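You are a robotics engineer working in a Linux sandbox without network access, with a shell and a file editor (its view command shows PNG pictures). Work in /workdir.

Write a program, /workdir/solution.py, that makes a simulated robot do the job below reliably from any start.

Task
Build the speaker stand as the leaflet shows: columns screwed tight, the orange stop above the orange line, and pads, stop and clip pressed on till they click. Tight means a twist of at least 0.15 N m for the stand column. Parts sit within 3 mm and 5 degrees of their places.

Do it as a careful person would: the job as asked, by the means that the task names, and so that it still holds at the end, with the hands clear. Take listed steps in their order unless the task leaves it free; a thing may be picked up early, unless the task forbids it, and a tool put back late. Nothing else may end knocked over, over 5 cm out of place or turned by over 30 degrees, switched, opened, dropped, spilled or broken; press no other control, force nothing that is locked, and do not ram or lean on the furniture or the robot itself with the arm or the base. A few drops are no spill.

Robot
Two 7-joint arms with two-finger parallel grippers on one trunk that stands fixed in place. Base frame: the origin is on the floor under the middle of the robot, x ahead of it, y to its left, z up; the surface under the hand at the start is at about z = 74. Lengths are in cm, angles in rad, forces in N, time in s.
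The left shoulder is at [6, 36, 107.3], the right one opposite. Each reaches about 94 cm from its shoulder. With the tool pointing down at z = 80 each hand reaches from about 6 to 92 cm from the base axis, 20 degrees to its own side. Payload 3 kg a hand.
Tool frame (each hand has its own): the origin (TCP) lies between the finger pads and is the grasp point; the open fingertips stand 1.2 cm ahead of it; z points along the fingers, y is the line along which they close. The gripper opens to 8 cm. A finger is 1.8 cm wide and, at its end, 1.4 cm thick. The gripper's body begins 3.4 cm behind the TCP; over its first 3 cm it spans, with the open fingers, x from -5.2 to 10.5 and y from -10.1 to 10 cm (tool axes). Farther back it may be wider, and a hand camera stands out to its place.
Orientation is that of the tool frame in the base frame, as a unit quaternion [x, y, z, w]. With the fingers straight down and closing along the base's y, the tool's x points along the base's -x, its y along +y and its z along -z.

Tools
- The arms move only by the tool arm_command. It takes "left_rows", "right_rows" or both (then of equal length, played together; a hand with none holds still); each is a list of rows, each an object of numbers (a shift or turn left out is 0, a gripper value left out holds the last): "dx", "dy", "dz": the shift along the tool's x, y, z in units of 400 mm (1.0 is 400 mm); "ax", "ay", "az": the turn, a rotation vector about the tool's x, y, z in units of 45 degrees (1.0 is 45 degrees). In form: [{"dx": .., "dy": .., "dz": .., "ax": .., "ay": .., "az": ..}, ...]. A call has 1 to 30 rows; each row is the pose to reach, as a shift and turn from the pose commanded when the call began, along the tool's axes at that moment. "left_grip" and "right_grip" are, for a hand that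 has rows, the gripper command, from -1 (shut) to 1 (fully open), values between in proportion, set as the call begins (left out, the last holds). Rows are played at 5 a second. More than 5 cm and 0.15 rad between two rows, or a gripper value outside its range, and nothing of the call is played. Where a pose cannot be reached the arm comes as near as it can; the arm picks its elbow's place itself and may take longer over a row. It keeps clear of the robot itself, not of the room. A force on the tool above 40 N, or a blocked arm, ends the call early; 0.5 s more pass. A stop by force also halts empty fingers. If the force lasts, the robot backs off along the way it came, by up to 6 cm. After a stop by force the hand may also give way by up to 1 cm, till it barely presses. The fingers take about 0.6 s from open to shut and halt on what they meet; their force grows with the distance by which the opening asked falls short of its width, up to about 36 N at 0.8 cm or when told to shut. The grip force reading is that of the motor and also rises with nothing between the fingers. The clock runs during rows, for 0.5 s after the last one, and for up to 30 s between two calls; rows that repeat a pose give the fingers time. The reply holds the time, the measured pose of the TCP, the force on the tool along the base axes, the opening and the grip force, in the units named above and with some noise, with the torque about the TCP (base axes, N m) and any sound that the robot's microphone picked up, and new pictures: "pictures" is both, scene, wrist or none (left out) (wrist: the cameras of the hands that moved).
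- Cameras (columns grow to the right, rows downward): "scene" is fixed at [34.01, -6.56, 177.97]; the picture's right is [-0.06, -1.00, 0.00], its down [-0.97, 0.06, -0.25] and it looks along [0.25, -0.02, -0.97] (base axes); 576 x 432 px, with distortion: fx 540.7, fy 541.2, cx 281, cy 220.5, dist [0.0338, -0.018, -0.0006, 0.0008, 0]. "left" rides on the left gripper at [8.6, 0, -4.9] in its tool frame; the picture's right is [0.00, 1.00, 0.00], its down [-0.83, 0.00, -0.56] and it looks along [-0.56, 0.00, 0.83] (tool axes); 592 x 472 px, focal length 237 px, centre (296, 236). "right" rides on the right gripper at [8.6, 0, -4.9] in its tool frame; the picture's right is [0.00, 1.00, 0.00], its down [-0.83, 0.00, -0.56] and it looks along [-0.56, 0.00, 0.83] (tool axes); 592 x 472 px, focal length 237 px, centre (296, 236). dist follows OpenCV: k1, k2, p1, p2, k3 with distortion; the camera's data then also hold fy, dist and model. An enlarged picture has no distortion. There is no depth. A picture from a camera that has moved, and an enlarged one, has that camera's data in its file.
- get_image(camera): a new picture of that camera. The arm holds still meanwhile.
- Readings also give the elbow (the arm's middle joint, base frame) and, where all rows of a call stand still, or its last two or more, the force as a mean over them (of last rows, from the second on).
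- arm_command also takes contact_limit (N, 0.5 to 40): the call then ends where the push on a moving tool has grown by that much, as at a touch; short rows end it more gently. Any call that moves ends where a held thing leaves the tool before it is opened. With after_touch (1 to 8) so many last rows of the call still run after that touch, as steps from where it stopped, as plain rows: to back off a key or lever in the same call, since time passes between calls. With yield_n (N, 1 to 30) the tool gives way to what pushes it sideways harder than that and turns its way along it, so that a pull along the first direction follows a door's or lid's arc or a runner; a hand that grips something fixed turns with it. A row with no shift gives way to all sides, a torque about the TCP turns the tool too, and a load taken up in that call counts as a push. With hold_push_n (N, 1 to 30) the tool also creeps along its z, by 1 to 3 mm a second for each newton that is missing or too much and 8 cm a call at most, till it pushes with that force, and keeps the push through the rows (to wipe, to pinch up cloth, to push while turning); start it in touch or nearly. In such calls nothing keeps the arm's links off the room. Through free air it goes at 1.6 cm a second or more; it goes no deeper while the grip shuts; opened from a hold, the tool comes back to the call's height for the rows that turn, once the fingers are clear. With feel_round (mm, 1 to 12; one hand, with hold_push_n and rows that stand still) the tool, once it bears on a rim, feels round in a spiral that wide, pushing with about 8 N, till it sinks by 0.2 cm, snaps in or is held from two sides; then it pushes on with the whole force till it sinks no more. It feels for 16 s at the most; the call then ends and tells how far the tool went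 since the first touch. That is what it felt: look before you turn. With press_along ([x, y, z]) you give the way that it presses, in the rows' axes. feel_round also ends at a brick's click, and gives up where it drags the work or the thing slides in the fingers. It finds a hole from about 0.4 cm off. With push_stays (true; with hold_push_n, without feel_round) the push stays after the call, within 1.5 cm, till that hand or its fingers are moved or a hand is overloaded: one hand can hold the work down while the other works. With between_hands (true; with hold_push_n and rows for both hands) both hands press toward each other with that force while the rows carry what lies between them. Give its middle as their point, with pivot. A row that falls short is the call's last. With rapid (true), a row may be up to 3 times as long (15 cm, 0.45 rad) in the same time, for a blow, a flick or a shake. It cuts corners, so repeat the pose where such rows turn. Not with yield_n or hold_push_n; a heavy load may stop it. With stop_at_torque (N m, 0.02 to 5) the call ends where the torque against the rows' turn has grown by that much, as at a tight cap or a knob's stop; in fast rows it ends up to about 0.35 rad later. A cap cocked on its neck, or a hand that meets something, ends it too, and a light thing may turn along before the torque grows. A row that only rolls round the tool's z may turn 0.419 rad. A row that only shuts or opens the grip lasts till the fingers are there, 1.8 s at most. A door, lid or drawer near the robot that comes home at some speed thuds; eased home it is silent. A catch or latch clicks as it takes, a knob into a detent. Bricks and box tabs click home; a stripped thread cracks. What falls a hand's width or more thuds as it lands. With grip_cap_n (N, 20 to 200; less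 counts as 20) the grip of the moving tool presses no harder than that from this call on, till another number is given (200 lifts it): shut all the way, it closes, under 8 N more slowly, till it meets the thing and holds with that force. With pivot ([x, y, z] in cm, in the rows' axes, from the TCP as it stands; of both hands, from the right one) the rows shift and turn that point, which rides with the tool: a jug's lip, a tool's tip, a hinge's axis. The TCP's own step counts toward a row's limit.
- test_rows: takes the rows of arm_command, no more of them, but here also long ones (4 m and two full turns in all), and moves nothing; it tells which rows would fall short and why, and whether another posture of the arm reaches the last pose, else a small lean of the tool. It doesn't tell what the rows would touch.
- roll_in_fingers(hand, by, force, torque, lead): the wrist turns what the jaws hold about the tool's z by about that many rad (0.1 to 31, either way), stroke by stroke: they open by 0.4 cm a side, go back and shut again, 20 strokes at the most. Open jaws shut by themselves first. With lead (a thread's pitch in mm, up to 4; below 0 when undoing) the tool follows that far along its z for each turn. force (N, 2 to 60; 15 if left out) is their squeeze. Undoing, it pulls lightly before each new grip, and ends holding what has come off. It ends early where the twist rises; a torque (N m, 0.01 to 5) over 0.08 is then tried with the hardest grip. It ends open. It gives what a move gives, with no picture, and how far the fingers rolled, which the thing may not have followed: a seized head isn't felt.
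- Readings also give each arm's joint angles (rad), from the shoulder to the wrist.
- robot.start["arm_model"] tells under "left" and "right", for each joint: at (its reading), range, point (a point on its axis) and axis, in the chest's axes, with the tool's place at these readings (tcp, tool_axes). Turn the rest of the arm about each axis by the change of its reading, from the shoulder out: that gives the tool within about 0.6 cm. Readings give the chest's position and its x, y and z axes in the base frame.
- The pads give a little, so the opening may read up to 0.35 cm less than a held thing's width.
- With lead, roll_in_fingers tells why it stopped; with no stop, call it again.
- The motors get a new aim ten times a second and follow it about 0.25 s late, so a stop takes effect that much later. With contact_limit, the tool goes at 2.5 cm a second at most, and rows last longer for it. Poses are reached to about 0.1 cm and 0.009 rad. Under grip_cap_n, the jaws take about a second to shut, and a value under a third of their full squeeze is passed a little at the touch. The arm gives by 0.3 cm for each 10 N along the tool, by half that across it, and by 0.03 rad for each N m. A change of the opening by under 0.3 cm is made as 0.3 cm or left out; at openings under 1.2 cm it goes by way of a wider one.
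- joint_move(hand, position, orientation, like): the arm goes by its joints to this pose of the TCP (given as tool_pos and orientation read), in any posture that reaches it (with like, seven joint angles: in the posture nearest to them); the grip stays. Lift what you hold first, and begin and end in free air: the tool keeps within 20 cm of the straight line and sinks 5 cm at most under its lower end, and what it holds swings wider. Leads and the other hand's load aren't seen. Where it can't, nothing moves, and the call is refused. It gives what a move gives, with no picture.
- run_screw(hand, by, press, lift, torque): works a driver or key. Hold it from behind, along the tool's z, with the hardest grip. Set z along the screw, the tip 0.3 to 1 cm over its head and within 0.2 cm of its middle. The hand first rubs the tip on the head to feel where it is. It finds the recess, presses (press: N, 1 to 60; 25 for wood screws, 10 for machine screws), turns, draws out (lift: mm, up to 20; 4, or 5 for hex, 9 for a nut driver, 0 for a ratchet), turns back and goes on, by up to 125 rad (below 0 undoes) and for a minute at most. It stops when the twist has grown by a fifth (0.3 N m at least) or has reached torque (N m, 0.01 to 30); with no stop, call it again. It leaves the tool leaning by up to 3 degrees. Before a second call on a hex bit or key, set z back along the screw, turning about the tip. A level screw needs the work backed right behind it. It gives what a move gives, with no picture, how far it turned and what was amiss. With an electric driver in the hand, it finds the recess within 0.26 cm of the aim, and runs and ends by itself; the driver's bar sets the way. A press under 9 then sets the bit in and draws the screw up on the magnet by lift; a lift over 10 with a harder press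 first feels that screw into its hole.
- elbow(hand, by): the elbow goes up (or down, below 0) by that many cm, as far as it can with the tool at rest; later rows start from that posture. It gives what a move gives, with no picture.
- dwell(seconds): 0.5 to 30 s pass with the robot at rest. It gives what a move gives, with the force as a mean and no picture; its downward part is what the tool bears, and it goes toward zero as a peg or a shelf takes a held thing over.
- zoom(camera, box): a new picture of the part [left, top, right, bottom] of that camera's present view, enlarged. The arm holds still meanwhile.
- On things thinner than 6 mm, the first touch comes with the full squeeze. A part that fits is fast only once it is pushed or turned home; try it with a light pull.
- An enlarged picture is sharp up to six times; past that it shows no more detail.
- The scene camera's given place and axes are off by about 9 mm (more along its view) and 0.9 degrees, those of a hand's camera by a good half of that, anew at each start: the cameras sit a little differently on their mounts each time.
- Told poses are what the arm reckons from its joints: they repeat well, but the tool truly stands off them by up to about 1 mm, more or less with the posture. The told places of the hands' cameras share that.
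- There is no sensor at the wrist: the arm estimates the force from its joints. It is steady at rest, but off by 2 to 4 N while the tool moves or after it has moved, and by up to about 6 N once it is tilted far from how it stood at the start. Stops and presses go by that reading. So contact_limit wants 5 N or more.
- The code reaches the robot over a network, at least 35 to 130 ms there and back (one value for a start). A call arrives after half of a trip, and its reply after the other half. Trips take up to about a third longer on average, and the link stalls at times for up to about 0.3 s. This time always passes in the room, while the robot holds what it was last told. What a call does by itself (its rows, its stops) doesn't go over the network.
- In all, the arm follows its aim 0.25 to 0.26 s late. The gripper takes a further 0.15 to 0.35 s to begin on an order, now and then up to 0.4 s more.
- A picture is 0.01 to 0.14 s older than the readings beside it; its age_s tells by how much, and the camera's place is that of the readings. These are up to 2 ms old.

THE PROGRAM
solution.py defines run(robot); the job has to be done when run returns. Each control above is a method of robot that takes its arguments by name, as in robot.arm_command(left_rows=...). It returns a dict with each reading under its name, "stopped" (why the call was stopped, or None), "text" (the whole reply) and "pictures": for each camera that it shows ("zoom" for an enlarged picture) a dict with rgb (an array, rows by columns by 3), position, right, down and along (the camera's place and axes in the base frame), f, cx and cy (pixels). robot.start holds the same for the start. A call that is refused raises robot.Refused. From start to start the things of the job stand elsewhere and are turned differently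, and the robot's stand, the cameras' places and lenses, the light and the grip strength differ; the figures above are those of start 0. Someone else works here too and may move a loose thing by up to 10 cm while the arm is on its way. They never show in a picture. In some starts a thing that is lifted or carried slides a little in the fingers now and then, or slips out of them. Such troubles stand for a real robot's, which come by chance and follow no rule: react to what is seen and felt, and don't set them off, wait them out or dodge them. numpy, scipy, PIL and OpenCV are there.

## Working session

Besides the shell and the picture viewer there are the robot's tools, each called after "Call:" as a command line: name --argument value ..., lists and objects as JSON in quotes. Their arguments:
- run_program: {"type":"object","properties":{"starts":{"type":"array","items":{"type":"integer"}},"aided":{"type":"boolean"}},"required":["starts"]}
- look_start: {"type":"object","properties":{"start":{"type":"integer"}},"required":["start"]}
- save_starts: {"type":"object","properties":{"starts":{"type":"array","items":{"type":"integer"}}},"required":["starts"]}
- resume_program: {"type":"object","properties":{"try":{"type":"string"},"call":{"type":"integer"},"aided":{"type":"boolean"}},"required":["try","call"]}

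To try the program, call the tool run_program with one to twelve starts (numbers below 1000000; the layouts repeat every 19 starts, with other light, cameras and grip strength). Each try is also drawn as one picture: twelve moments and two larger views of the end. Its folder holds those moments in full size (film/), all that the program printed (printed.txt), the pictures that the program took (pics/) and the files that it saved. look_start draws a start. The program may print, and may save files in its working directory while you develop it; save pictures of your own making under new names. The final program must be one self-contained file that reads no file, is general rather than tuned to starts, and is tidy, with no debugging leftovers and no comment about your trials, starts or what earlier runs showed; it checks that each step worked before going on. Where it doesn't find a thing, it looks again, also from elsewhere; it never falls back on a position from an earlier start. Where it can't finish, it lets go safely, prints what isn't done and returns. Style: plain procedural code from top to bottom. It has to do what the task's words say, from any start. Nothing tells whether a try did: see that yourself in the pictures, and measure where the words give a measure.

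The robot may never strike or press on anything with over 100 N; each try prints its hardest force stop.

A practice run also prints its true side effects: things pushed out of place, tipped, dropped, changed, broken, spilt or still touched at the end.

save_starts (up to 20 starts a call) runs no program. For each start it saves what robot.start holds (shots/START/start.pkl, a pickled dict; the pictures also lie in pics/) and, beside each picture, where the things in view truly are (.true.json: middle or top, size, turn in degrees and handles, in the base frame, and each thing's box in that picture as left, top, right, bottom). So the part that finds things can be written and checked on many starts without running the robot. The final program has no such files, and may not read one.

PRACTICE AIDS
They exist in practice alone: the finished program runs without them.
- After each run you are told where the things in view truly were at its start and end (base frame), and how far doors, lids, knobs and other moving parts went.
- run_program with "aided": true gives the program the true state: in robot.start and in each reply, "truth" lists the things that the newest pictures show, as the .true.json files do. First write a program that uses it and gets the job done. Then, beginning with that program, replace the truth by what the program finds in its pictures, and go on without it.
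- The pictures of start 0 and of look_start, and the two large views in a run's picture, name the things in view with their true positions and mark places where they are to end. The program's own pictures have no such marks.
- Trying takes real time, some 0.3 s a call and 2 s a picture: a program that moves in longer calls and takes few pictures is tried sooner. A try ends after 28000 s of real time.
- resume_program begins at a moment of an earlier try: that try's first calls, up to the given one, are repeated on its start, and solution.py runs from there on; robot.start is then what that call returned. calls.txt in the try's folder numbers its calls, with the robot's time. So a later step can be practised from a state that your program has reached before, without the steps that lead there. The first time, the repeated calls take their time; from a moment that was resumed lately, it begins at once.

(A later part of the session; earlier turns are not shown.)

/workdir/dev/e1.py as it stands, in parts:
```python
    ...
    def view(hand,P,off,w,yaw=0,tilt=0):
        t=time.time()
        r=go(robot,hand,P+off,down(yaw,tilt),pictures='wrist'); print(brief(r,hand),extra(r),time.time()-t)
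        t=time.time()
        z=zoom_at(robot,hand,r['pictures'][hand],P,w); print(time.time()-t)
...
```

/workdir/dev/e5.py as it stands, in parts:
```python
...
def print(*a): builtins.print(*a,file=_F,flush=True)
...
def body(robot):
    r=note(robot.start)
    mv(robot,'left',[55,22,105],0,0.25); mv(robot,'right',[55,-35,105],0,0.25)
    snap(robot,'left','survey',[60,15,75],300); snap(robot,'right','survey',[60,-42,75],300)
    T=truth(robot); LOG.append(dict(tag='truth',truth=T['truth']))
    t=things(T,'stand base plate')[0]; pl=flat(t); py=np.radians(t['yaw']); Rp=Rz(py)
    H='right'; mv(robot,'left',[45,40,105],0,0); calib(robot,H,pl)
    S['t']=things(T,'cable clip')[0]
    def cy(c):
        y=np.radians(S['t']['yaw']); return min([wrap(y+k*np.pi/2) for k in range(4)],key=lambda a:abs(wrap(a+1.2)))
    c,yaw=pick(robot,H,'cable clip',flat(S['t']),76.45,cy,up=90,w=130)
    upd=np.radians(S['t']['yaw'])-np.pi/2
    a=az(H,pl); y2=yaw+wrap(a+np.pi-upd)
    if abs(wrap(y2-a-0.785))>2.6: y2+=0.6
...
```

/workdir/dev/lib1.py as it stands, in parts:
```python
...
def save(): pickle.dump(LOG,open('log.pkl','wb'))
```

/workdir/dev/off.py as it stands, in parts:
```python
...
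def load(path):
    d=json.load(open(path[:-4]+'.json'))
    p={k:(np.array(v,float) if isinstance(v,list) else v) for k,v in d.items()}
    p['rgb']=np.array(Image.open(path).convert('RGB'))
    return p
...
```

```bash
cd /workdir; cut -c1-230 runs/012_start14/printed.txt | head -32
```

```text
holdtouch [54.32, -12.57, 85.82] [1.6, -1.1, -0.4] 0.0 t=654.9 ['the force on the tool changed by as much as was asked']
hold [54.34, -12.57, 85.81] [-0.3, -2.3, 12.7] 0.0 t=656.4 []
grip [43.01, 13.04, 75.94] [0.3, 1.5, 0.4] 2.91 t=663.0 []
over [61.3, 1.73, 87.2] [0.6, 1.0, 0.3] 2.91 t=670.3 []
[61.33  1.65  0.  ] [[61.3, 1.7, 86.4]]
86.7 [61.39, 1.69, 86.74] [1.2, 0.6, 0.6] 12.5 85.81 []
86.55 [61.34, 1.61, 86.56] [1.8, 0.9, 0.3] 12.6 85.81 []
86.4 [61.35, 1.64, 86.35] [3.2, 1.9, 0.9] 12.6 85.81 []
86.25 [61.31, 1.67, 86.32] [4.1, 1.3, 1.6] 12.7 85.81 []
86.1 [61.36, 1.67, 86.05] [2.5, 1.5, 3.0] 12.6 85.81 []
85.95 [61.35, 1.67, 86.05] [2.3, 0.7, 4.6] 12.5 85.81 []
85.8 [61.37, 1.63, 86.03] [1.7, 4.1, 10.9] 12.1 85.81 []
85.65 [61.37, 1.63, 86.02] [1.9, 4.3, 16.0] 12.2 85.81 []
85.5 [61.39, 1.66, 85.9] [0.6, 4.4, 23.2] 11.8 85.81 ['heard: snap']
open [61.8, 1.7, 85.93] [10.6, -1.1, 2.0] 4.64 t=684.3 []
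   T top frame [53.6, -5.7, 84.5] -84.0 0 [83.8, 85.2] {}
   T cork pad [61.2, 1.8, 85.1] 174.0 0 [84.4, 85.8] {}
grip [43.63, 19.06, 75.89] [1.3, -0.1, 1.5] 2.91 t=693.7 []
over [44.95, 0.17, 87.21] [0.2, 0.8, 1.4] 2.91 t=701.4 []
[44.91  0.16  0.  ] [[44.9, 0.1, 86.4]]
86.7 [44.91, 0.15, 86.71] [1.1, 0.9, 0.7] 11.8 85.81 []
86.55 [44.92, 0.16, 86.59] [0.8, 0.2, 1.8] 11.8 85.81 []
86.4 [44.91, 0.15, 86.59] [0.4, 1.4, 6.0] 11.8 85.81 []
86.25 [44.94, 0.11, 86.59] [-0.9, 2.5, 13.5] 11.4 85.81 []
86.1 [44.96, 0.07, 86.52] [-2.1, 2.6, 25.3] 11.2 85.81 []
85.95 [45.0, 0.04, 86.47] [-3.4, 2.4, 37.2] 11.5 85.85 []
open [45.01, -0.02, 86.5] [0.0, -0.6, 0.9] 4.8 t=711.8 []
   T top frame [53.7, -5.7, 84.5] -84.0 0 [83.8, 85.2] {}
   T cork pad [45.2, -0.2, 85.6] 174.0 23 [84.2, 87.0] {}
   T cork pad [61.2, 1.8, 85.1] 174.0 0 [84.4, 85.8] {}
grip [44.24, 25.03, 75.94] [-0.1, 0.4, 0.7] 2.91 t=721.2 []
over [62.55, -11.59, 87.24] [0.4, 0.1, 1.3] 2.91 t=733.4 []
```

```bash
cd /workdir; cat > dev/show.py <<'EOF'
import sys,pickle,numpy as np,cv2
from PIL import Image
def mont(ims,cols,path,sc=1.0,labs=None):
    ims=[cv2.resize(np.ascontiguousarray(i),None,fx=sc,fy=sc,interpolation=cv2.INTER_AREA if sc<1 else cv2.INTER_LINEAR) for i in ims]
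    ims=[np.dstack([i]*3) if i.ndim==2 else i for i in ims]
    h=max(i.shape[0] for i in ims); w=max(i.shape[1] for i in ims); rows=(len(ims)+cols-1)//cols
    M=np.zeros((rows*h,cols*w,3),np.uint8)
    for k,i in enumerate(ims):
        i=i.copy()
        if labs: cv2.putText(i,str(labs[k]),(3,14),0,0.45,(255,255,0),1)
        M[k//cols*h:k//cols*h+i.shape[0],k%cols*w:k%cols*w+i.shape[1]]=i
    Image.fromarray(M).save(path)
import glob
LOGS={int(p.split('start')[1].split('/')[0]):p for p in sorted(glob.glob('/workdir/runs/009_*/log.pkl')+glob.glob('/workdir/runs/010_*/log.pkl'))}
def log(s): return pickle.load(open(LOGS[s],'rb'))
EOF
python3 -c "
import sys; sys.path.insert(0,'dev')
from show import *
ims=[];labs=[]
for s in (2,9,18,31,35,42):
    L=log(s)
    for e in L[:2]: ims.append(e['pic']['rgb']); labs.append(f'{s} {e[\"hand\"]}')
mont(ims,4,'pics/a.png',0.8,labs)
print([ (i,e['tag']) for i,e in enumerate(L)])
print(L[0]['pic'].keys())
"
```

```text
[(0, 'survey'), (1, 'survey'), (2, 'truth'), (3, 'calib'), (4, 'calib'), (5, 'calib'), (6, 'calib'), (7, 'calib'), (8, 'pre cable clip'), (9, 'held cable clip'), (10, 'held cable clip'), (11, 'held cable clip'), (12, 'post cable clip'), (13, 'pre cable clip'), (14, 'held cable clip'), (15, 'held cable clip'), (16, 'post cable clip'), (17, 'pre front stop'), (18, 'pre front stop'), (19, 'pre front stop'), (20, 'held front stop'), (21, 'held front stop'), (22, 'held front stop'), (23, 'held front stop'), (24, 'post front stop'), (25, 'pre top frame'), (26, 'pre top frame'), (27, 'held top frame'), (28, 'held top frame'), (29, 'held top frame'), (30, 'held top frame'), (31, 'post top frame'), (32, 'calib'), (33, 'calib'), (34, 'calib'), (35, 'calib'), (36, 'calib'), (37, 'pre stand column'), (38, 'held stand column'),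 (39, 'held stand column'), (40, 'held stand column'), (41, 'post stand column'), (42, 'pre stand column'), (43, 'held stand column'), (44, 'held stand column'), (45, 'held stand column'), (46, 'post stand column'), (47, 'pre damper ring'), (48, 'held damper ring'), (49, 'held damper ring'), (50, 'held damper ring'), (51, 'held damper ring'), (52, 'post damper ring'), (53, 'pre cork pad'), (54, 'held cork pad'), (55, 'held cork pad'), (56, 'held cork pad'), (57, 'held cork pad'), (58, 'post cork pad')]
dict_keys(['position', 'right', 'down', 'along', 'f', 'cx', 'cy', 'age_s', 'rgb'])
```

View /workdir/pics/a.png

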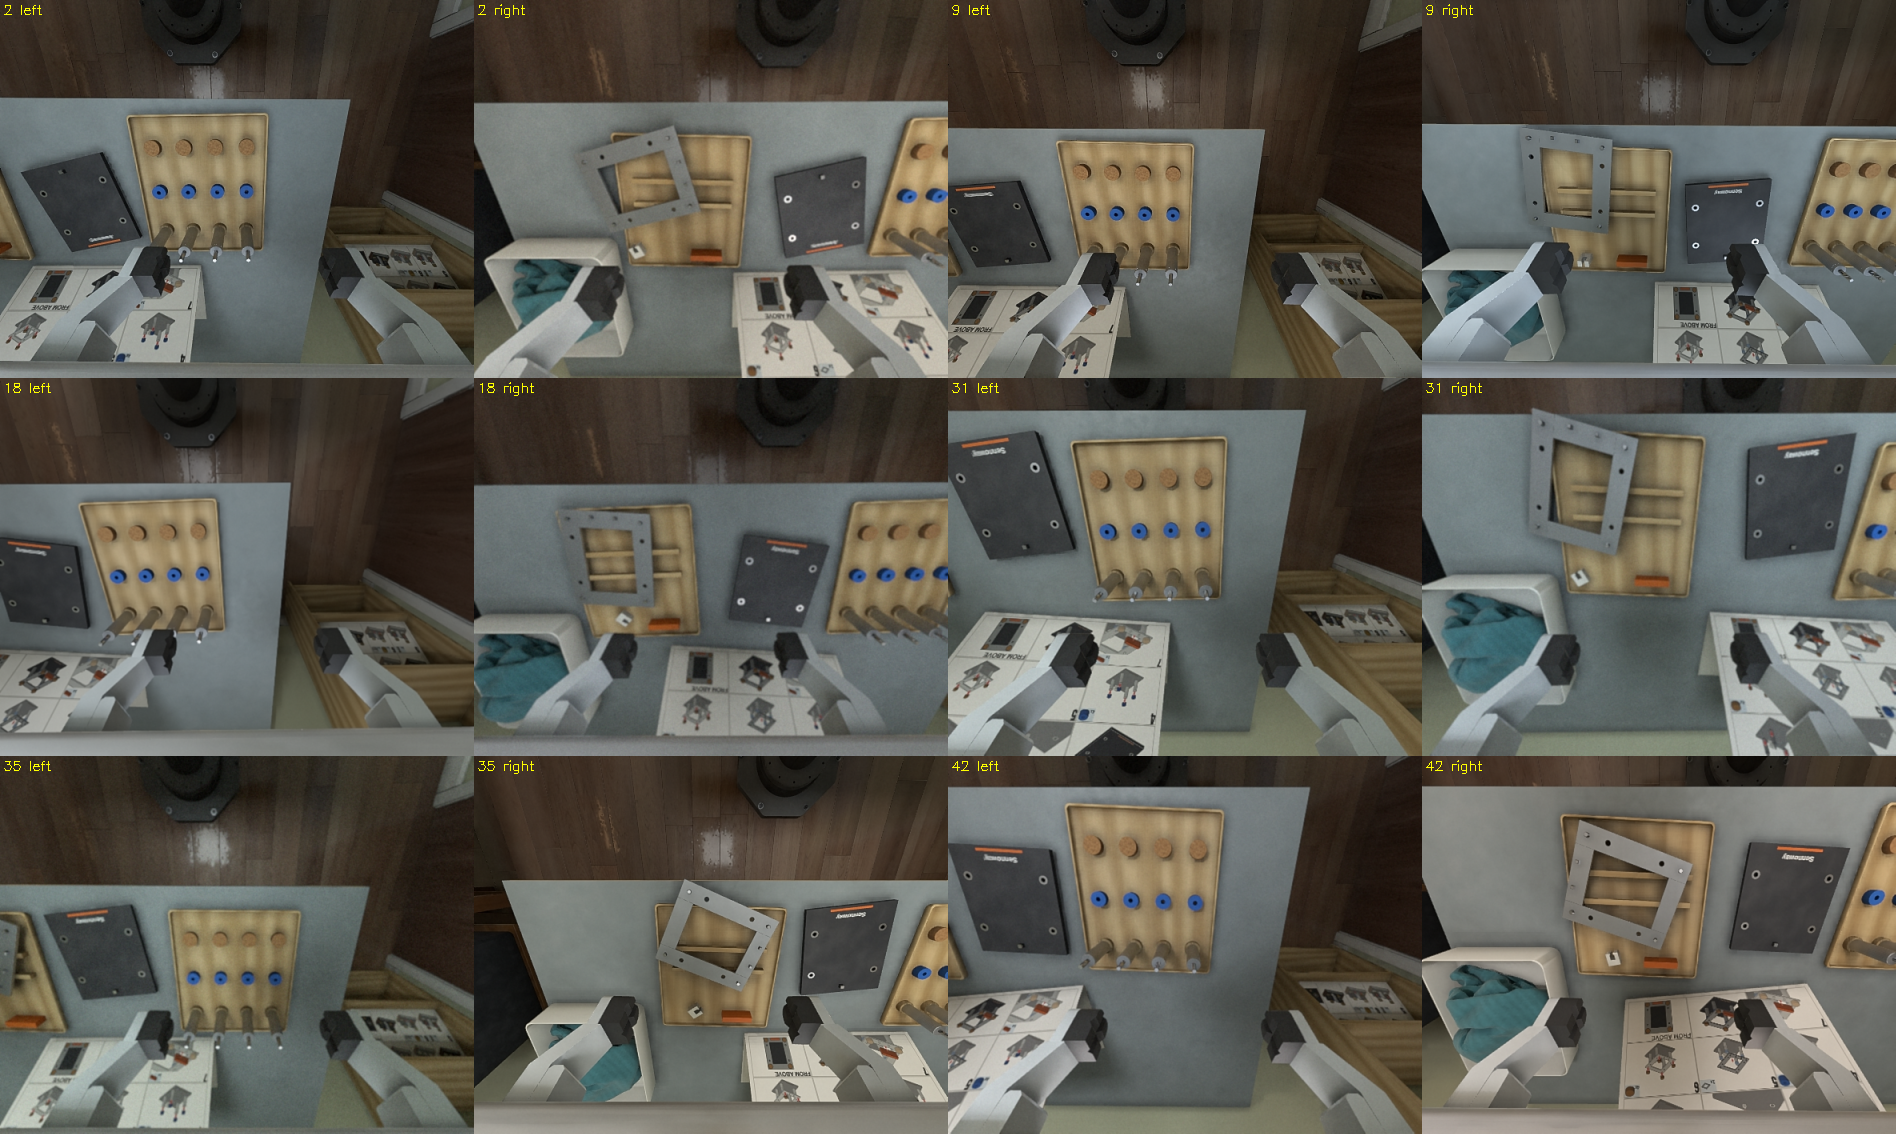

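```bash
cd /workdir; python3 -c "
import sys; sys.path.insert(0,'dev')
from show import *
L=log(18)
print([ (i,e['tag']) for i,e in enumerate(L)])
ims=[];labs=[]
seen={}
for i,e in enumerate(L):
    if e['tag'] in('truth','survey'): continue
    k=e['tag']; seen[k]=seen.get(k,0)+1
    if k.startswith('pre') and seen[k]<=(2 if 'clip' in k or 'frame' in k else 1) or k.startswith('held') and seen[k] in ((3,5) if 'clip' in k else (3,)) or k=='post cable clip' and seen[k]==2 or k=='calib' and seen[k] in (1,3):
        ims.append(e['pic']['rgb']); labs.append(f'{i} {k}')
mont(ims,5,'pics/a.png',0.66,labs)
"
```

```text
[(0, 'survey'), (1, 'survey'), (2, 'truth'), (3, 'calib'), (4, 'calib'), (5, 'calib'), (6, 'calib'), (7, 'calib'), (8, 'pre cable clip'), (9, 'held cable clip'), (10, 'held cable clip'), (11, 'held cable clip'), (12, 'post cable clip'), (13, 'pre cable clip'), (14, 'held cable clip'), (15, 'held cable clip'), (16, 'post cable clip'), (17, 'pre front stop'), (18, 'held front stop'), (19, 'held front stop'), (20, 'held front stop'), (21, 'held front stop'), (22, 'post front stop'), (23, 'pre top frame'), (24, 'pre top frame'), (25, 'held top frame'), (26, 'held top frame'), (27, 'held top frame'), (28, 'held top frame'), (29, 'post top frame'), (30, 'calib'), (31, 'calib'), (32, 'calib'), (33, 'calib'), (34, 'calib'), (35, 'pre stand column'), (36, 'held stand column'), (37, 'held stand column'), (38, 'held stand column'), (39, 'post stand column'), (40, 'pre stand column'), (41, 'held stand column'), (42, 'held stand column'), (43, 'held stand column'), (44, 'post stand column'), (45, 'pre damper ring'), (46, 'held damper ring'), (47, 'held damper ring'), (48, 'held damper ring'), (49, 'held damper ring'), (50, 'post damper ring'), (51, 'pre cork pad'), (52, 'held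 cork pad'), (53, 'held cork pad'), (54, 'held cork pad'), (55, 'held cork pad'), (56, 'post cork pad')]
```

View /workdir/pics/a.png

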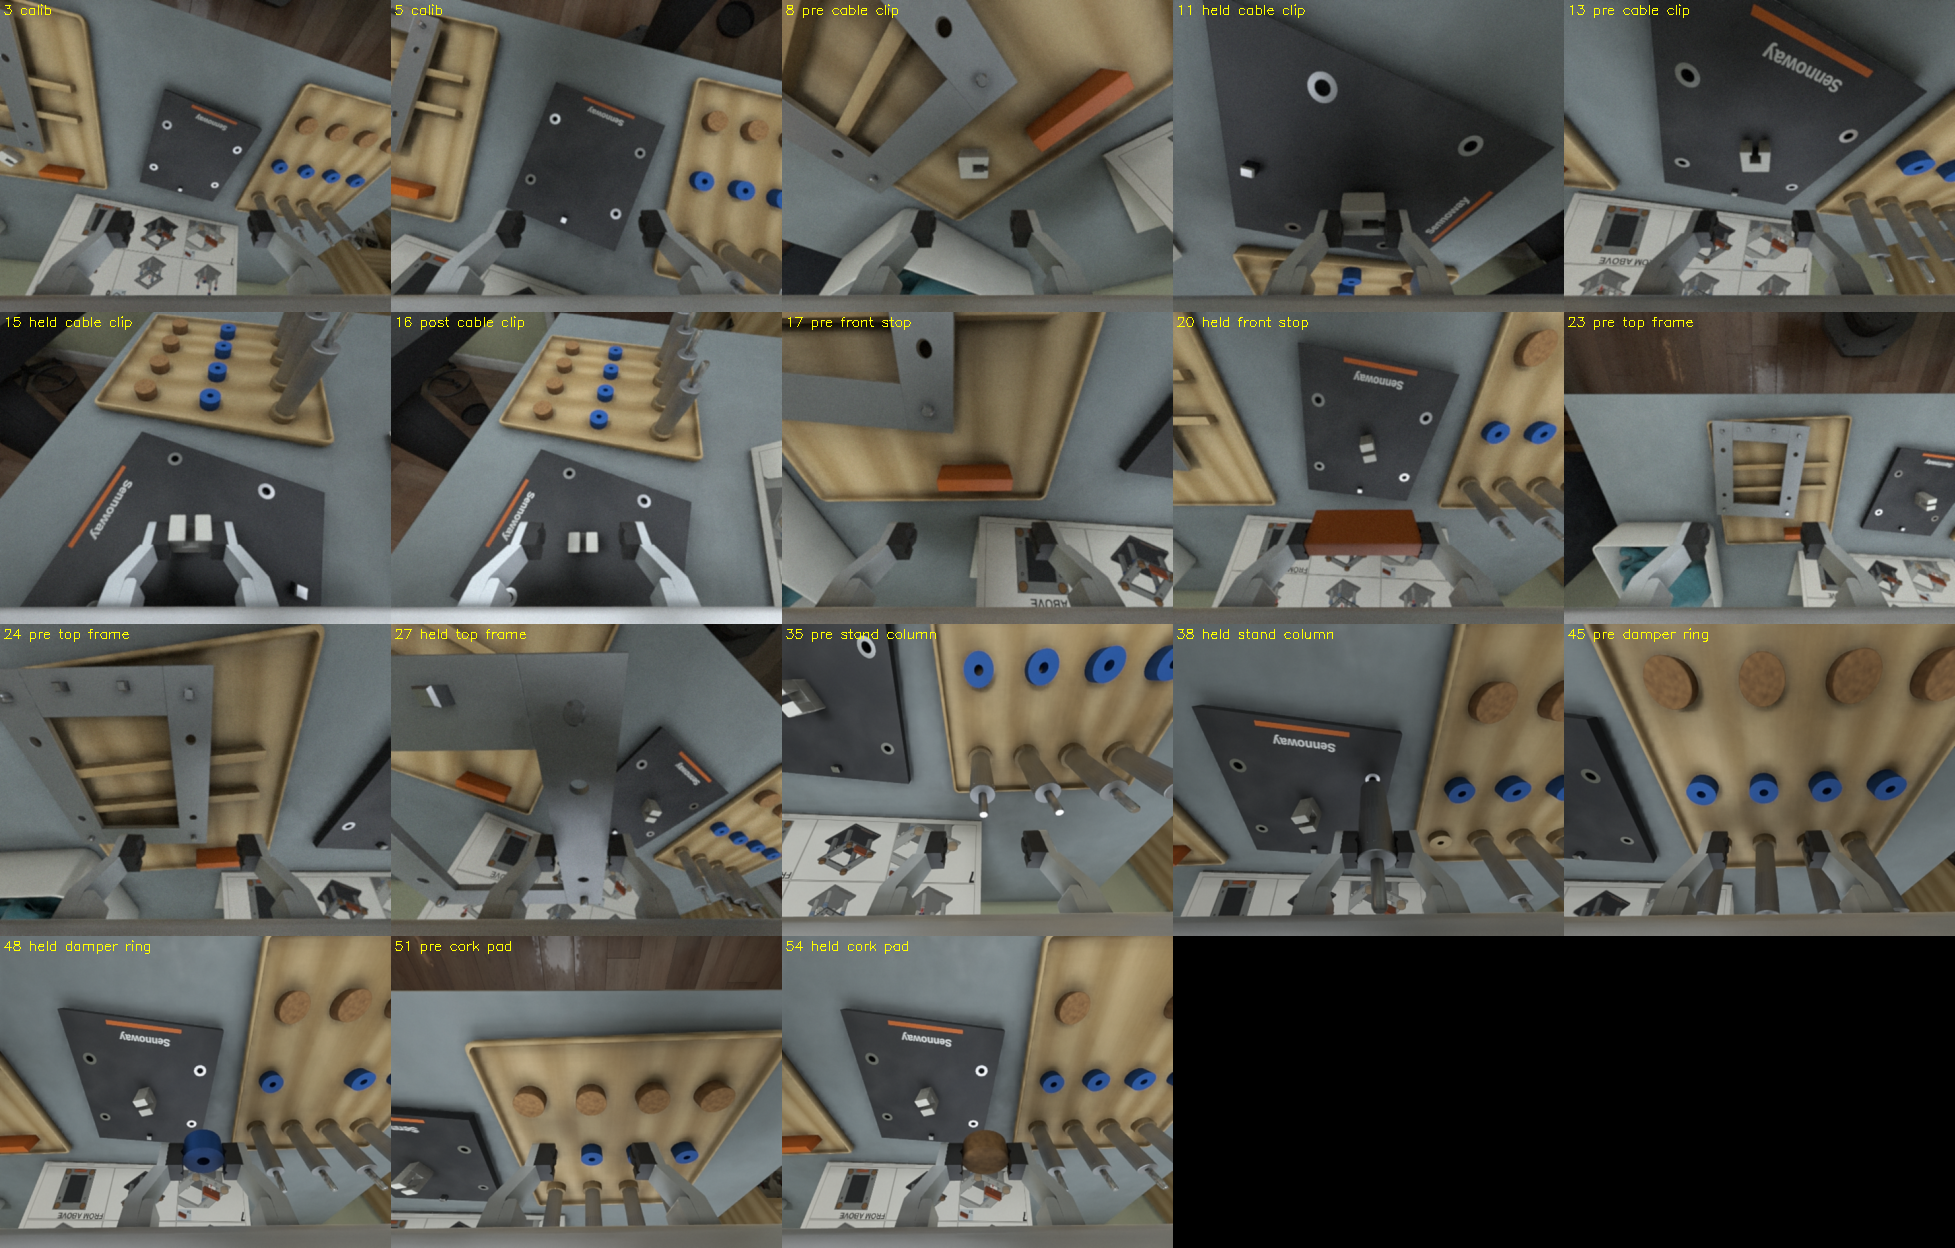

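```bash
cd /workdir; python3 -c "
import sys; sys.path.insert(0,'dev')
from show import *
L=log(2)
ims=[];labs=[]
for i,e in enumerate(L):
    if 'truth'==e['tag']: continue
    pl=[(t['centre'],t['yaw'],t['tilt']) for t in e['truth'] if 'plate' in t['name']]
    if i>=24 and i<48: print(i,e['tag'],e['tool'][0],e['opening'],pl)
    if i in (25,26,27,30,41,42,43,44,45): ims.append(e['pic']['rgb']); labs.append(f'{i} {e[\"tag\"]}')
mont(ims,3,'pics/a.png',0.9,labs)
"; head -12 runs/010_start2/out.txt | cut -c1-220; cat runs/010_start2/printed.txt | head
```

```text
24 pre top frame [ 54.67 -48.55  96.83] 6.4 [([65.9, -11.3, 75.1], 103.0, 0)]
25 pre top frame [ 53.31 -50.48  84.05] 6.4 [([65.9, -11.3, 75.1], 103.0, 0)]
26 held top frame [ 53.27 -50.48  77.03] 3.46 [([65.9, -11.3, 75.1], 103.0, 0)]
27 held top frame [ 53.2  -50.43  88.76] 0.0 [([65.9, -11.3, 75.1], 103.0, 0)]
28 held top frame [ 59.64 -30.96  90.  ] 0.0 [([65.9, -11.3, 75.1], 103.0, 0)]
29 held top frame [ 53.28 -50.44  78.19] 0.0 [([65.9, -11.3, 75.1], 103.0, 0)]
30 post top frame [ 53.29 -50.51  85.89] 6.43 [([65.9, -11.3, 75.1], 103.0, 0)]
31 calib [59.77 -6.38 94.56] 8.0 [([65.9, -11.3, 75.1], 103.0, 0)]
32 calib [66.17 -8.62 89.7 ] 8.0 [([65.9, -11.3, 75.1], 103.0, 0)]
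33 calib [56.01 -3.48 88.57] 8.0 [([65.9, -11.3, 75.1], 103.0, 0)]
34 calib [ 63.22 -12.19  89.66] 8.0 [([65.9, -11.3, 75.1], 103.0, 0)]
35 calib [59.83 -9.01 88.78] 8.0 [([65.9, -11.3, 75.1], 103.0, 0)]
36 pre stand column [71.8   5.63 87.93] 5.21 [([65.9, -11.3, 75.1], 103.0, 0)]
37 held stand column [71.83  5.58 81.89] 2.35 [([65.9, -11.3, 75.1], 103.0, 0)]
38 held stand column [71.75  5.61 93.04] 2.35 [([65.9, -11.3, 75.1], 103.0, 0)]
39 held stand column [59.65 -5.76 83.65] 2.35 [([65.9, -11.3, 75.1], 103.0, 0)]
40 post stand column [59.65 -5.82 89.09] 5.16 [([65.9, -11.3, 75.1], 103.0, 0)]
41 pre stand column [59.73 -5.8  88.41] 5.16 [([65.9, -11.3, 75.1], 103.0, 0)]
42 held stand column [59.75 -5.84 82.47] 2.33 [([65.9, -11.3, 75.1], 103.0, 0)]
43 held stand column [59.53 -5.64 85.34] 0.72 [([65.6, -11.1, 75.1], 104.0, 0)]
44 held stand column [71.98  5.45 84.13] 0.76 [([67.8, -7.7, 75.5], 84.0, 3)]
45 post stand column [71.79  5.54 88.88] 5.14 [([67.8, -7.7, 75.5], 84.0, 3)]
46 pre damper ring [62.29 11.37 81.92] 5.14 [([67.8, -7.7, 75.5], 84.0, 3)]
47 held damper ring [62.15 11.42 75.93] 2.58 [([67.8, -7.7, 75.5], 84.0, 3)]
   gripped cable clip open 2.75 rel ([0.16, -0.01, 1.31], -68.0, 90) []
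   lifted cable clip open 2.73 rel ([0.12, -0.01, 1.58], -67.0, 90) []
   carried cable clip open 2.71 rel ([0.17, 0.05, 1.54], -68.0, 89) []
   put [65.92, -11.29, 77.82] [-0.1, 0.9, 0.8] 2.73 t=35.1 ['the force on the tool changed by as much as was asked']
   post [65.9, -11.1, 76.2] -68.0 90 aim [ 65.9 -11.3]
tiltpick [65.47, -11.25, 76.85] [-0.7, 1.1, 1.7] 5.24 t=44.4 []
   gripped cable clip open 2.56 rel ([-0.28, -0.01, 0.71], -68.0, 90) []
   carried cable clip open 2.56 rel ([-0.3, 0.01, 0.68], -157.0, 15) []
   put [65.97, -11.37, 77.61] [2.5, 1.4, 0.3] 2.56 t=54.0 ['the force on the tool changed by as much as was asked']
   post [65.9, -11.2, 76.8] -158.0 0 aim [ 65.9 -11.3]
MOVED front stop [ 76.3 -35.8   0. ] {'name': 'front stop', 'centre': [76.6, -35.5, 75.7], 'size': [7.0, 1.4, 2.6], 'yaw': -91.0, 'tilt': 0, 'foot_top_z': [74.4, 77.0]}
   gripped front stop open 6.93 rel ([-0.06, -0.02, 0.93], -91.0, 0) []
```

View /workdir/pics/a.png

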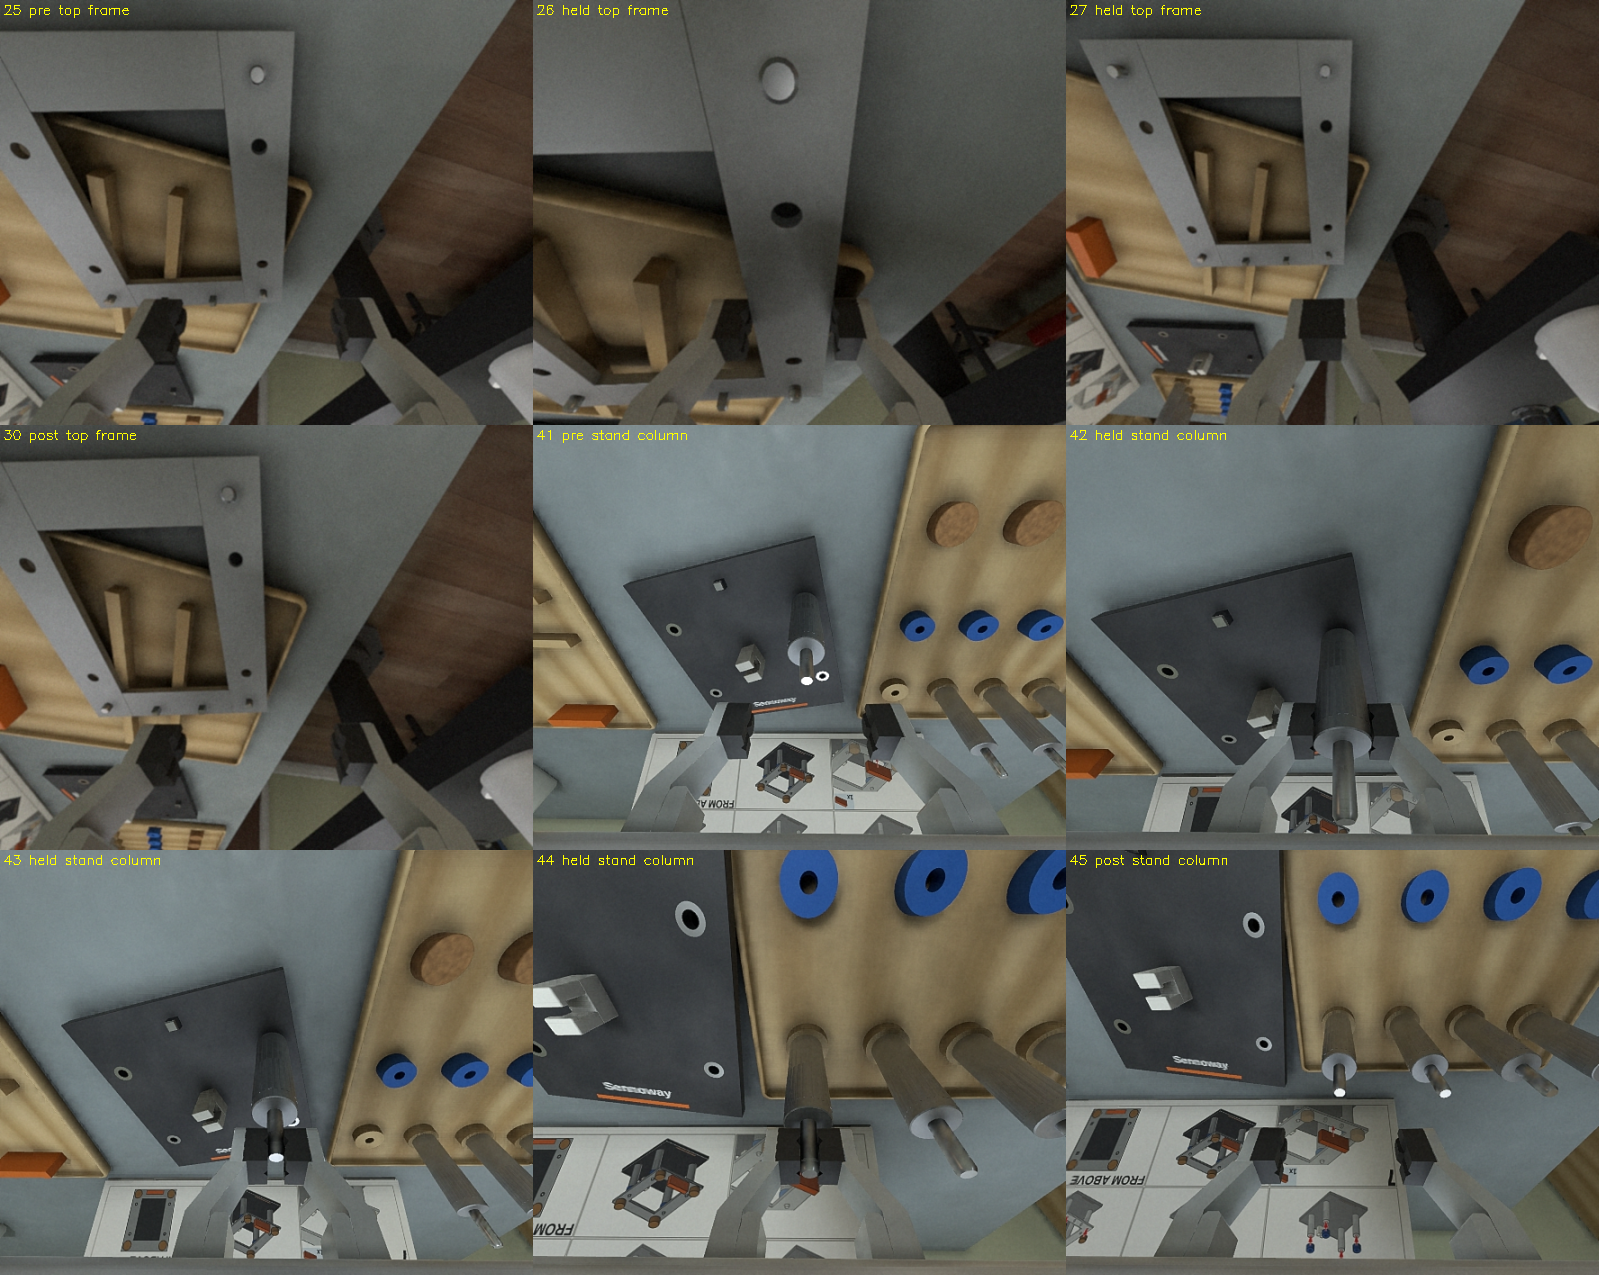

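```bash
cd /workdir; mkdir -p src; cat > src/a_shapes.py <<'EOF'
import cv2
import numpy as np
from scipy.optimize import least_squares
from scipy.spatial.transform import Rotation

X, Y, Z = np.eye(3)
CORNERS = [(1, 1), (1, -1), (-1, 1), (-1, -1)]
SOLID, HOLLOW, PAINTED = 1, -1, 0


def box(role, x, y, z0, z1, width, depth):
    return role, False, np.array([x, y, (z0 + z1) / 2]), np.array([width, depth, z1 - z0]) / 2


def rod(role, x, y, z0, z1, diameter):
    return role, True, np.array([x, y, (z0 + z1) / 2]), np.array([diameter, diameter, z1 - z0]) / 2


INSERTS = [np.array([6.76 * a, 4.82 * b, 0]) for a, b in CORNERS]
STUDS = [np.array([6.76 * a, 8.25 * b, 0]) for a, b in CORNERS]
SHAPES = {
    'plate': [box(SOLID, 0, 0, -0.8, 0, 17.4, 20), box(SOLID, 0, 8.2, 0, 0.8, 0.8, 0.8), box(PAINTED, 0, -9.4, 0, 0, 8, 0.4)]
    + [rod(PAINTED, x, y, 0, 0, d) for x, y, _ in INSERTS for d in (0.9, 1.56)],
    'frame': [box(SOLID, 0, 0, 0, 0.6, 17, 20), box(HOLLOW, 0, 0, 0, 0.6, 9.96, 13.7)]
    + [rod(HOLLOW, x, y, 0, 0.6, 0.92) for x, y, _ in INSERTS] + [rod(SOLID, x, y, 0.6, 1.4, 0.8) for x, y, _ in STUDS]
    + [box(SOLID, x, -8.95, 0.6, 1.4, 0.7, 0.7) for x in (-2.2, 2.2)],
    'column': [rod(SOLID, 0, 0, -0.9, 0, 0.8), rod(SOLID, 0, 0, 0, 7, 2.4), rod(SOLID, 0, 0, 7, 9.4, 0.8)],
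    'ring': [rod(SOLID, 0, 0, 0, 1.4, 2.8), rod(HOLLOW, 0, 0, 0, 1.4, 0.9)],
    'pad': [rod(SOLID, 0, 0, 0, 1.4, 3.0), rod(HOLLOW, 0, 0, 0, 0.85, 0.9)],
    'stop': [box(SOLID, 0, 0, 0, 2.6, 7, 1.4)] + [box(HOLLOW, x, 0, 0, 0.85, 0.8, 0.8) for x in (-2.2, 2.2)],
    'clip': [box(SOLID, 0, 0, 0, 2.8, 2.6, 1.6), box(HOLLOW, 0, 0, 1.4, 2.8, 1.0, 1.6), box(HOLLOW, 0, 0, 0, 0.85, 0.9, 0.9)],
}
EOF
cat > src/b_vision.py <<'EOF'


# ---------------------------------------------------------------- geometry

def turn(vector):
    return Rotation.from_rotvec(vector).as_matrix()


def wrap(angle, period=2 * np.pi):
    return (angle + period / 2) % period - period / 2


def heading(vector):
    return np.arctan2(vector[1], vector[0])


def unit(vectors):
    return vectors / np.maximum(np.linalg.norm(vectors, axis=-1, keepdims=True), 1e-9)


def inside(shape, points):
    """Which of the points, given in the shape's own axes, lie in its material."""
    filled = np.zeros(points.shape[:-1], bool)
    for role, is_round, middle, half in shape:
        if role != PAINTED:
            x, y, z = (np.abs(points[..., k] - middle[k]) for k in range(3))
            within = (z < half[2]) & (x * x + y * y < half[0] ** 2 if is_round else (x < half[0]) & (y < half[1]))
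            filled = filled | within if role == SOLID else filled & ~within
    return filled


def creases(shape):
    """Points along the shape's edges and painted lines, with the edge's direction at each."""
    found = []
    for role, is_round, middle, half in shape:
        lines = []
        if is_round:
            angles = np.linspace(0, 2 * np.pi, int(14 + 12 * half[0]), endpoint=False)
            out = np.stack([np.cos(angles), np.sin(angles), 0 * angles], 1)
            lines = [(middle + out * half + Z * z, np.cross(Z, out), out) for z in {-half[2], half[2]}]
        else:
            for k in np.flatnonzero(half):
                along, a, b = np.roll(np.eye(3), -k, 0)
                count = int(np.clip(half[k] * 6, 3, 26))
                steps = ((np.arange(count) + 0.5) / count * 2 - 1)[:, None] * along * half
                for corner in {tuple((i * a + j * b) * half + 0.0) for i, j in CORNERS}:
                    lines.append((middle + corner + steps, along + 0 * steps, a + 0 * steps))
        for points, along, out in lines:
            around = sum(inside(shape, points + 0.02 * (i * out + j * np.cross(along, out))) * 1 for i, j in CORNERS)
            found.append(np.hstack([points, along])[(around % 2 == 1) | (role == PAINTED)])
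    return np.vstack(found)


CREASES = {kind: creases(shape) for kind, shape in SHAPES.items()}


def outline(kind, eye):
    """The edge points and directions of a part that can be seen from eye, all in the part's own axes."""
    shape, found = SHAPES[kind], [CREASES[kind]]
    for role, is_round, middle, half in shape:
        distance = np.linalg.norm((eye - middle)[:2])
        if role == SOLID and is_round and distance > 1.5 * half[0]:
            count = int(np.clip(half[2] * 6, 3, 26))
            steps = ((np.arange(count) + 0.5) / count * 2 - 1)[:, None] * Z * half
            for side in (-1, 1):
                angle = heading(eye - middle) + side * np.arccos(half[0] / distance)
                found.append(np.hstack([middle + half * [np.cos(angle), np.sin(angle), 0] + steps, Z + 0 * steps]))
    found = np.vstack(found)
    rays = found[:, None, :3] + unit(eye - found[:, :3])[:, None] * np.geomspace(0.08, 8, 16)[:, None]
    found = found[~inside(shape, rays).any(1)]
    return found[:, :3], found[:, 3:]


# ---------------------------------------------------------------- pictures

def project(view, points):
    """Pixel places (column, row) and depths of points in a view."""
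    local = (points - view['eye']) @ view['axes'].T
    depth = np.maximum(local[..., 2:], 0.5)
    return view['centre'] + view['f'] * local[..., :2] / depth, depth[..., 0]


def on_level(view, pixels, z):
    """Where the rays through these pixels meet the level z."""
    rays = ((pixels - view['centre']) / view['f']) @ view['axes'][:2] + view['axes'][2]
    return view['eye'] + rays * ((z - view['eye'][2]) / np.minimum(rays[..., 2:], -0.05))


def sample(image, pixels):
    """The image at pixel places given as a table of rows and columns."""
    return cv2.remap(image, pixels.astype(np.float32), None, cv2.INTER_LINEAR, borderMode=cv2.BORDER_REPLICATE)


def unhidden(view, points):
    """Which points lie in the picture and are not covered by the camera's own gripper."""
    pixels, depth = project(view, points)
    place, axes = view['tool']
    local, eye = (points - place) @ axes, (view['eye'] - place) @ axes
    seen = (pixels > 4).all(-1) & (pixels < np.array(view['image'].shape[1::-1]) - 5).all(-1) & (depth > 2)
    for x in (1.0, 0.0, -1.0):
        share = (eye[0] - x) / np.maximum(eye[0] - local[..., :1], 1e-6)
        crossing = eye + (local - eye) * share
        y, z = np.abs(crossing[..., 1]) - view['opening'] / 2, crossing[..., 2]
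        bend = np.clip(-z - 0.8, 0, 3)
        finger = (z < 1.35) & (y > 0.3 * bend - 0.12) & (y < 1.5 + 0.6 * bend)
        seen &= ~((share[..., 0] < 1) & (finger | (z < -3.3)))
    return seen


def edges_in(view, kind, place, axes):
    """A part's visible edge points at a pose: in the room, in the picture, and their normals in the picture."""
    points, along = outline(kind, (view['eye'] - place) @ axes)
    points, along = place + points @ axes.T, along @ axes.T
    pixels, depth = project(view, points)
    along = (project(view, points + 0.01 * along)[0] - pixels) * depth[:, None] / (0.01 * view['f'])
    keep = np.linalg.norm(along, axis=1) > 0.25
    return points[keep], pixels[keep], unit(along[keep])[:, ::-1] * [1, -1]


def steps_across(view, pixels, normals, reach, grain):
    """Along each normal: offsets in pixels, and how much each looks like the middle of an edge (0 to 1)."""
    count = int(reach / grain * 2) + 5
    offsets = np.arange(-count, count + 1) * grain / 2
    lines = pixels[:, None] + offsets[:, None] * normals[:, None]
    along = normals[:, None, ::-1] * [1, -1]
    profile = sum(sample(view['image'], lines + along * k * grain) for k in (-3, -2, -1, 0, 1, 2, 3)) / 7
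    profile = cv2.GaussianBlur(profile, (9, 1), 1.6)
    slope = np.linalg.norm(profile[:, 2:] - profile[:, :-2], axis=2)
    before, here, after = slope[:, :-2], slope[:, 1:-1], slope[:, 2:]
    shift = 0.5 * (after - before) / np.maximum(2 * here - before - after, 1e-9)
    strength = here ** 2 / (here ** 2 + 0.045 ** 2) * ((here > before) & (here >= after))
    return offsets[2:-2] + np.clip(shift, -0.5, 0.5) * grain / 2, strength


def fit(view, kind, place, axes, play, reach=0.4, play_axes=np.eye(3)):
    """Moves a part's pose till its edges lie on those of the picture.

    play is how far the pose may be off: three shifts (cm) and three turns (rad) along play_axes.
    Returns the pose and the share of the part's edges that were found there.
    """
    moved, share = np.zeros(6), 0.0
    for width in (reach, reach / 2, min(reach / 4, 0.15), 0.08):
        points, pixels, normals = edges_in(view, kind, place, axes)
        keep = unhidden(view, points)
        if keep.sum() < 20:
            return place, axes, 0.0
        points, pixels, normals = points[keep], pixels[keep], normals[keep]
        scale = view['f'] / project(view, points)[1]
        grain = max(1.0, np.median(scale) * 0.03)
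        fine = max(0.8 * grain, np.median(scale) * 0.035)
        wide = max(width * np.median(scale), 2 * fine)
        offsets, strength = steps_across(view, pixels, normals, 1.5 * wide, grain)
        pull = np.stack([((project(view, points + 0.01 * d)[0] - pixels) * normals).sum(1) for d in np.eye(3)], 1) * 100
        jacobian = np.hstack([pull @ play_axes, np.cross(points - place, pull) @ play_axes])
        step, stiffness = np.zeros(6), 1 / np.square(play)
        for blur in np.geomspace(wide * 0.7, max(wide * 0.3, fine), 6):
            miss = offsets - (jacobian @ step)[:, None]
            near = strength * np.exp(-0.5 * (miss / blur) ** 2)
            weight = near / (near.sum(1, keepdims=True) + 0.2) / (3 * blur ** 2)
            step = np.linalg.solve((jacobian.T * weight.sum(1)) @ jacobian + np.diag(stiffness),
                                   jacobian.T @ (weight * offsets).sum(1) - stiffness * moved)
        moved += step
        place, axes, share = place + play_axes @ step[:3], turn(play_axes @ step[3:]) @ axes, near.max(1).mean()
    return place, axes, share
EOF
cat > dev/vt.py <<'EOF'
import sys; sys.path.insert(0,'/workdir/dev')
from show import *
import time
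for _f in ('a_shapes','b_vision'): exec(open(f'/workdir/src/{_f}.py').read())
NAMES={'stand base plate':'plate','top frame':'frame','stand column':'column','damper ring':'ring','cork pad':'pad','front stop':'stop','cable clip':'clip'}
MID={'plate':-0.3,'frame':0.7,'column':4.25,'ring':0.7,'pad':0.7,'stop':1.3,'clip':1.4}
def mkview(e,zoom=True,cal=None):
    pic=e['zooms'][0] if zoom and e['zooms'] else e['pic']
    p,R=e['tool']; eye=np.array(pic['position'],float); axes=np.array([pic['right'],pic['down'],pic['along']],float)
    if cal is not None:
        eye=eye+R@cal[:3]; axes=axes@turn(R@cal[3:]).T
    return dict(eye=eye,axes=axes,f=pic['f'],centre=np.array([pic['cx'],pic['cy']])-0.5,rgb=pic['rgb'],image=np.log(pic['rgb'].astype(np.float32)+25),tool=(p,R),opening=e['opening'],hand=e['hand'])
def tpose(t):
    k=NAMES[t['name']]; R=turn(Z*np.radians(t['yaw']))
    if t['tilt']>45: R=R@turn(X*np.pi/2)
    return np.array(t['centre'])-R@Z*MID[k],R
def tget(e,kind,near=None):
    ts=[t for t in e['truth'] if NAMES.get(t['name'])==kind]
    if not ts: return None
    near=e['tool'][0] if near is None else near
    return min(ts,key=lambda t:np.linalg.norm(np.array(t['centre'])-near))
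def draw(view,kind,p,R,img=None,col=(0,255,0),sc=1):
    img=cv2.resize(view['rgb'],None,fx=sc,fy=sc,interpolation=cv2.INTER_CUBIC) if img is None else img
    P,px,n=edges_in(view,kind,p,R); ok=unhidden(view,P)
    for (u,v),o in zip(px,ok): cv2.circle(img,(int(((u+0.5)*sc-0.5)*16),int(((v+0.5)*sc-0.5)*16)),16,col if o else (255,0,255),-1,cv2.LINE_AA,4)
    return img
EOF
cat > dev/t1.py <<'EOF'
from vt import *
L=log(18); ims=[];labs=[]
for i,k in ((3,'plate'),(5,'plate'),(8,'clip'),(13,'clip'),(16,'clip'),(17,'stop'),(24,'frame'),(35,'column'),(51,'pad')):
    e=L[i]; v=mkview(e); p,R=tpose(tget(e,k)); t=time.time()
    p,R,s=fit(v,k,p,R,[1,1,1,.05,.05,.05],0.9); p,R,s=fit(v,k,p,R,[1,1,1,.05,.05,.05],0.3)
    print(k,(p-tpose(tget(e,k))[0]).round(2),round(s,2),round(time.time()-t,2)); ims.append(draw(v,k,p,R)); labs.append(k)
mont(ims,3,'/workdir/pics/a.png',1,labs)
EOF
cd dev; python3 t1.py
```

```text
plate [ 0.59  0.07 -0.45] 0.46 0.04
plate [ 0.47 -0.06 -1.1 ] 0.61 0.04
clip [ 0.43 -1.01 -0.71] 0.74 0.02
clip [-0.05 -0.35 -0.49] 0.39 0.02
clip [ 0.44  0.1  -0.32] 0.53 0.01
stop [ 0.98 -0.3  -0.69] 0.9 0.02
frame [ 0.28 -0.34 -0.37] 0.36 0.05
column [ 0.4   0.35 -1.04] 0.64 0.02
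pad [ 0.76  0.42 -0.95] 0.88 0.02
```

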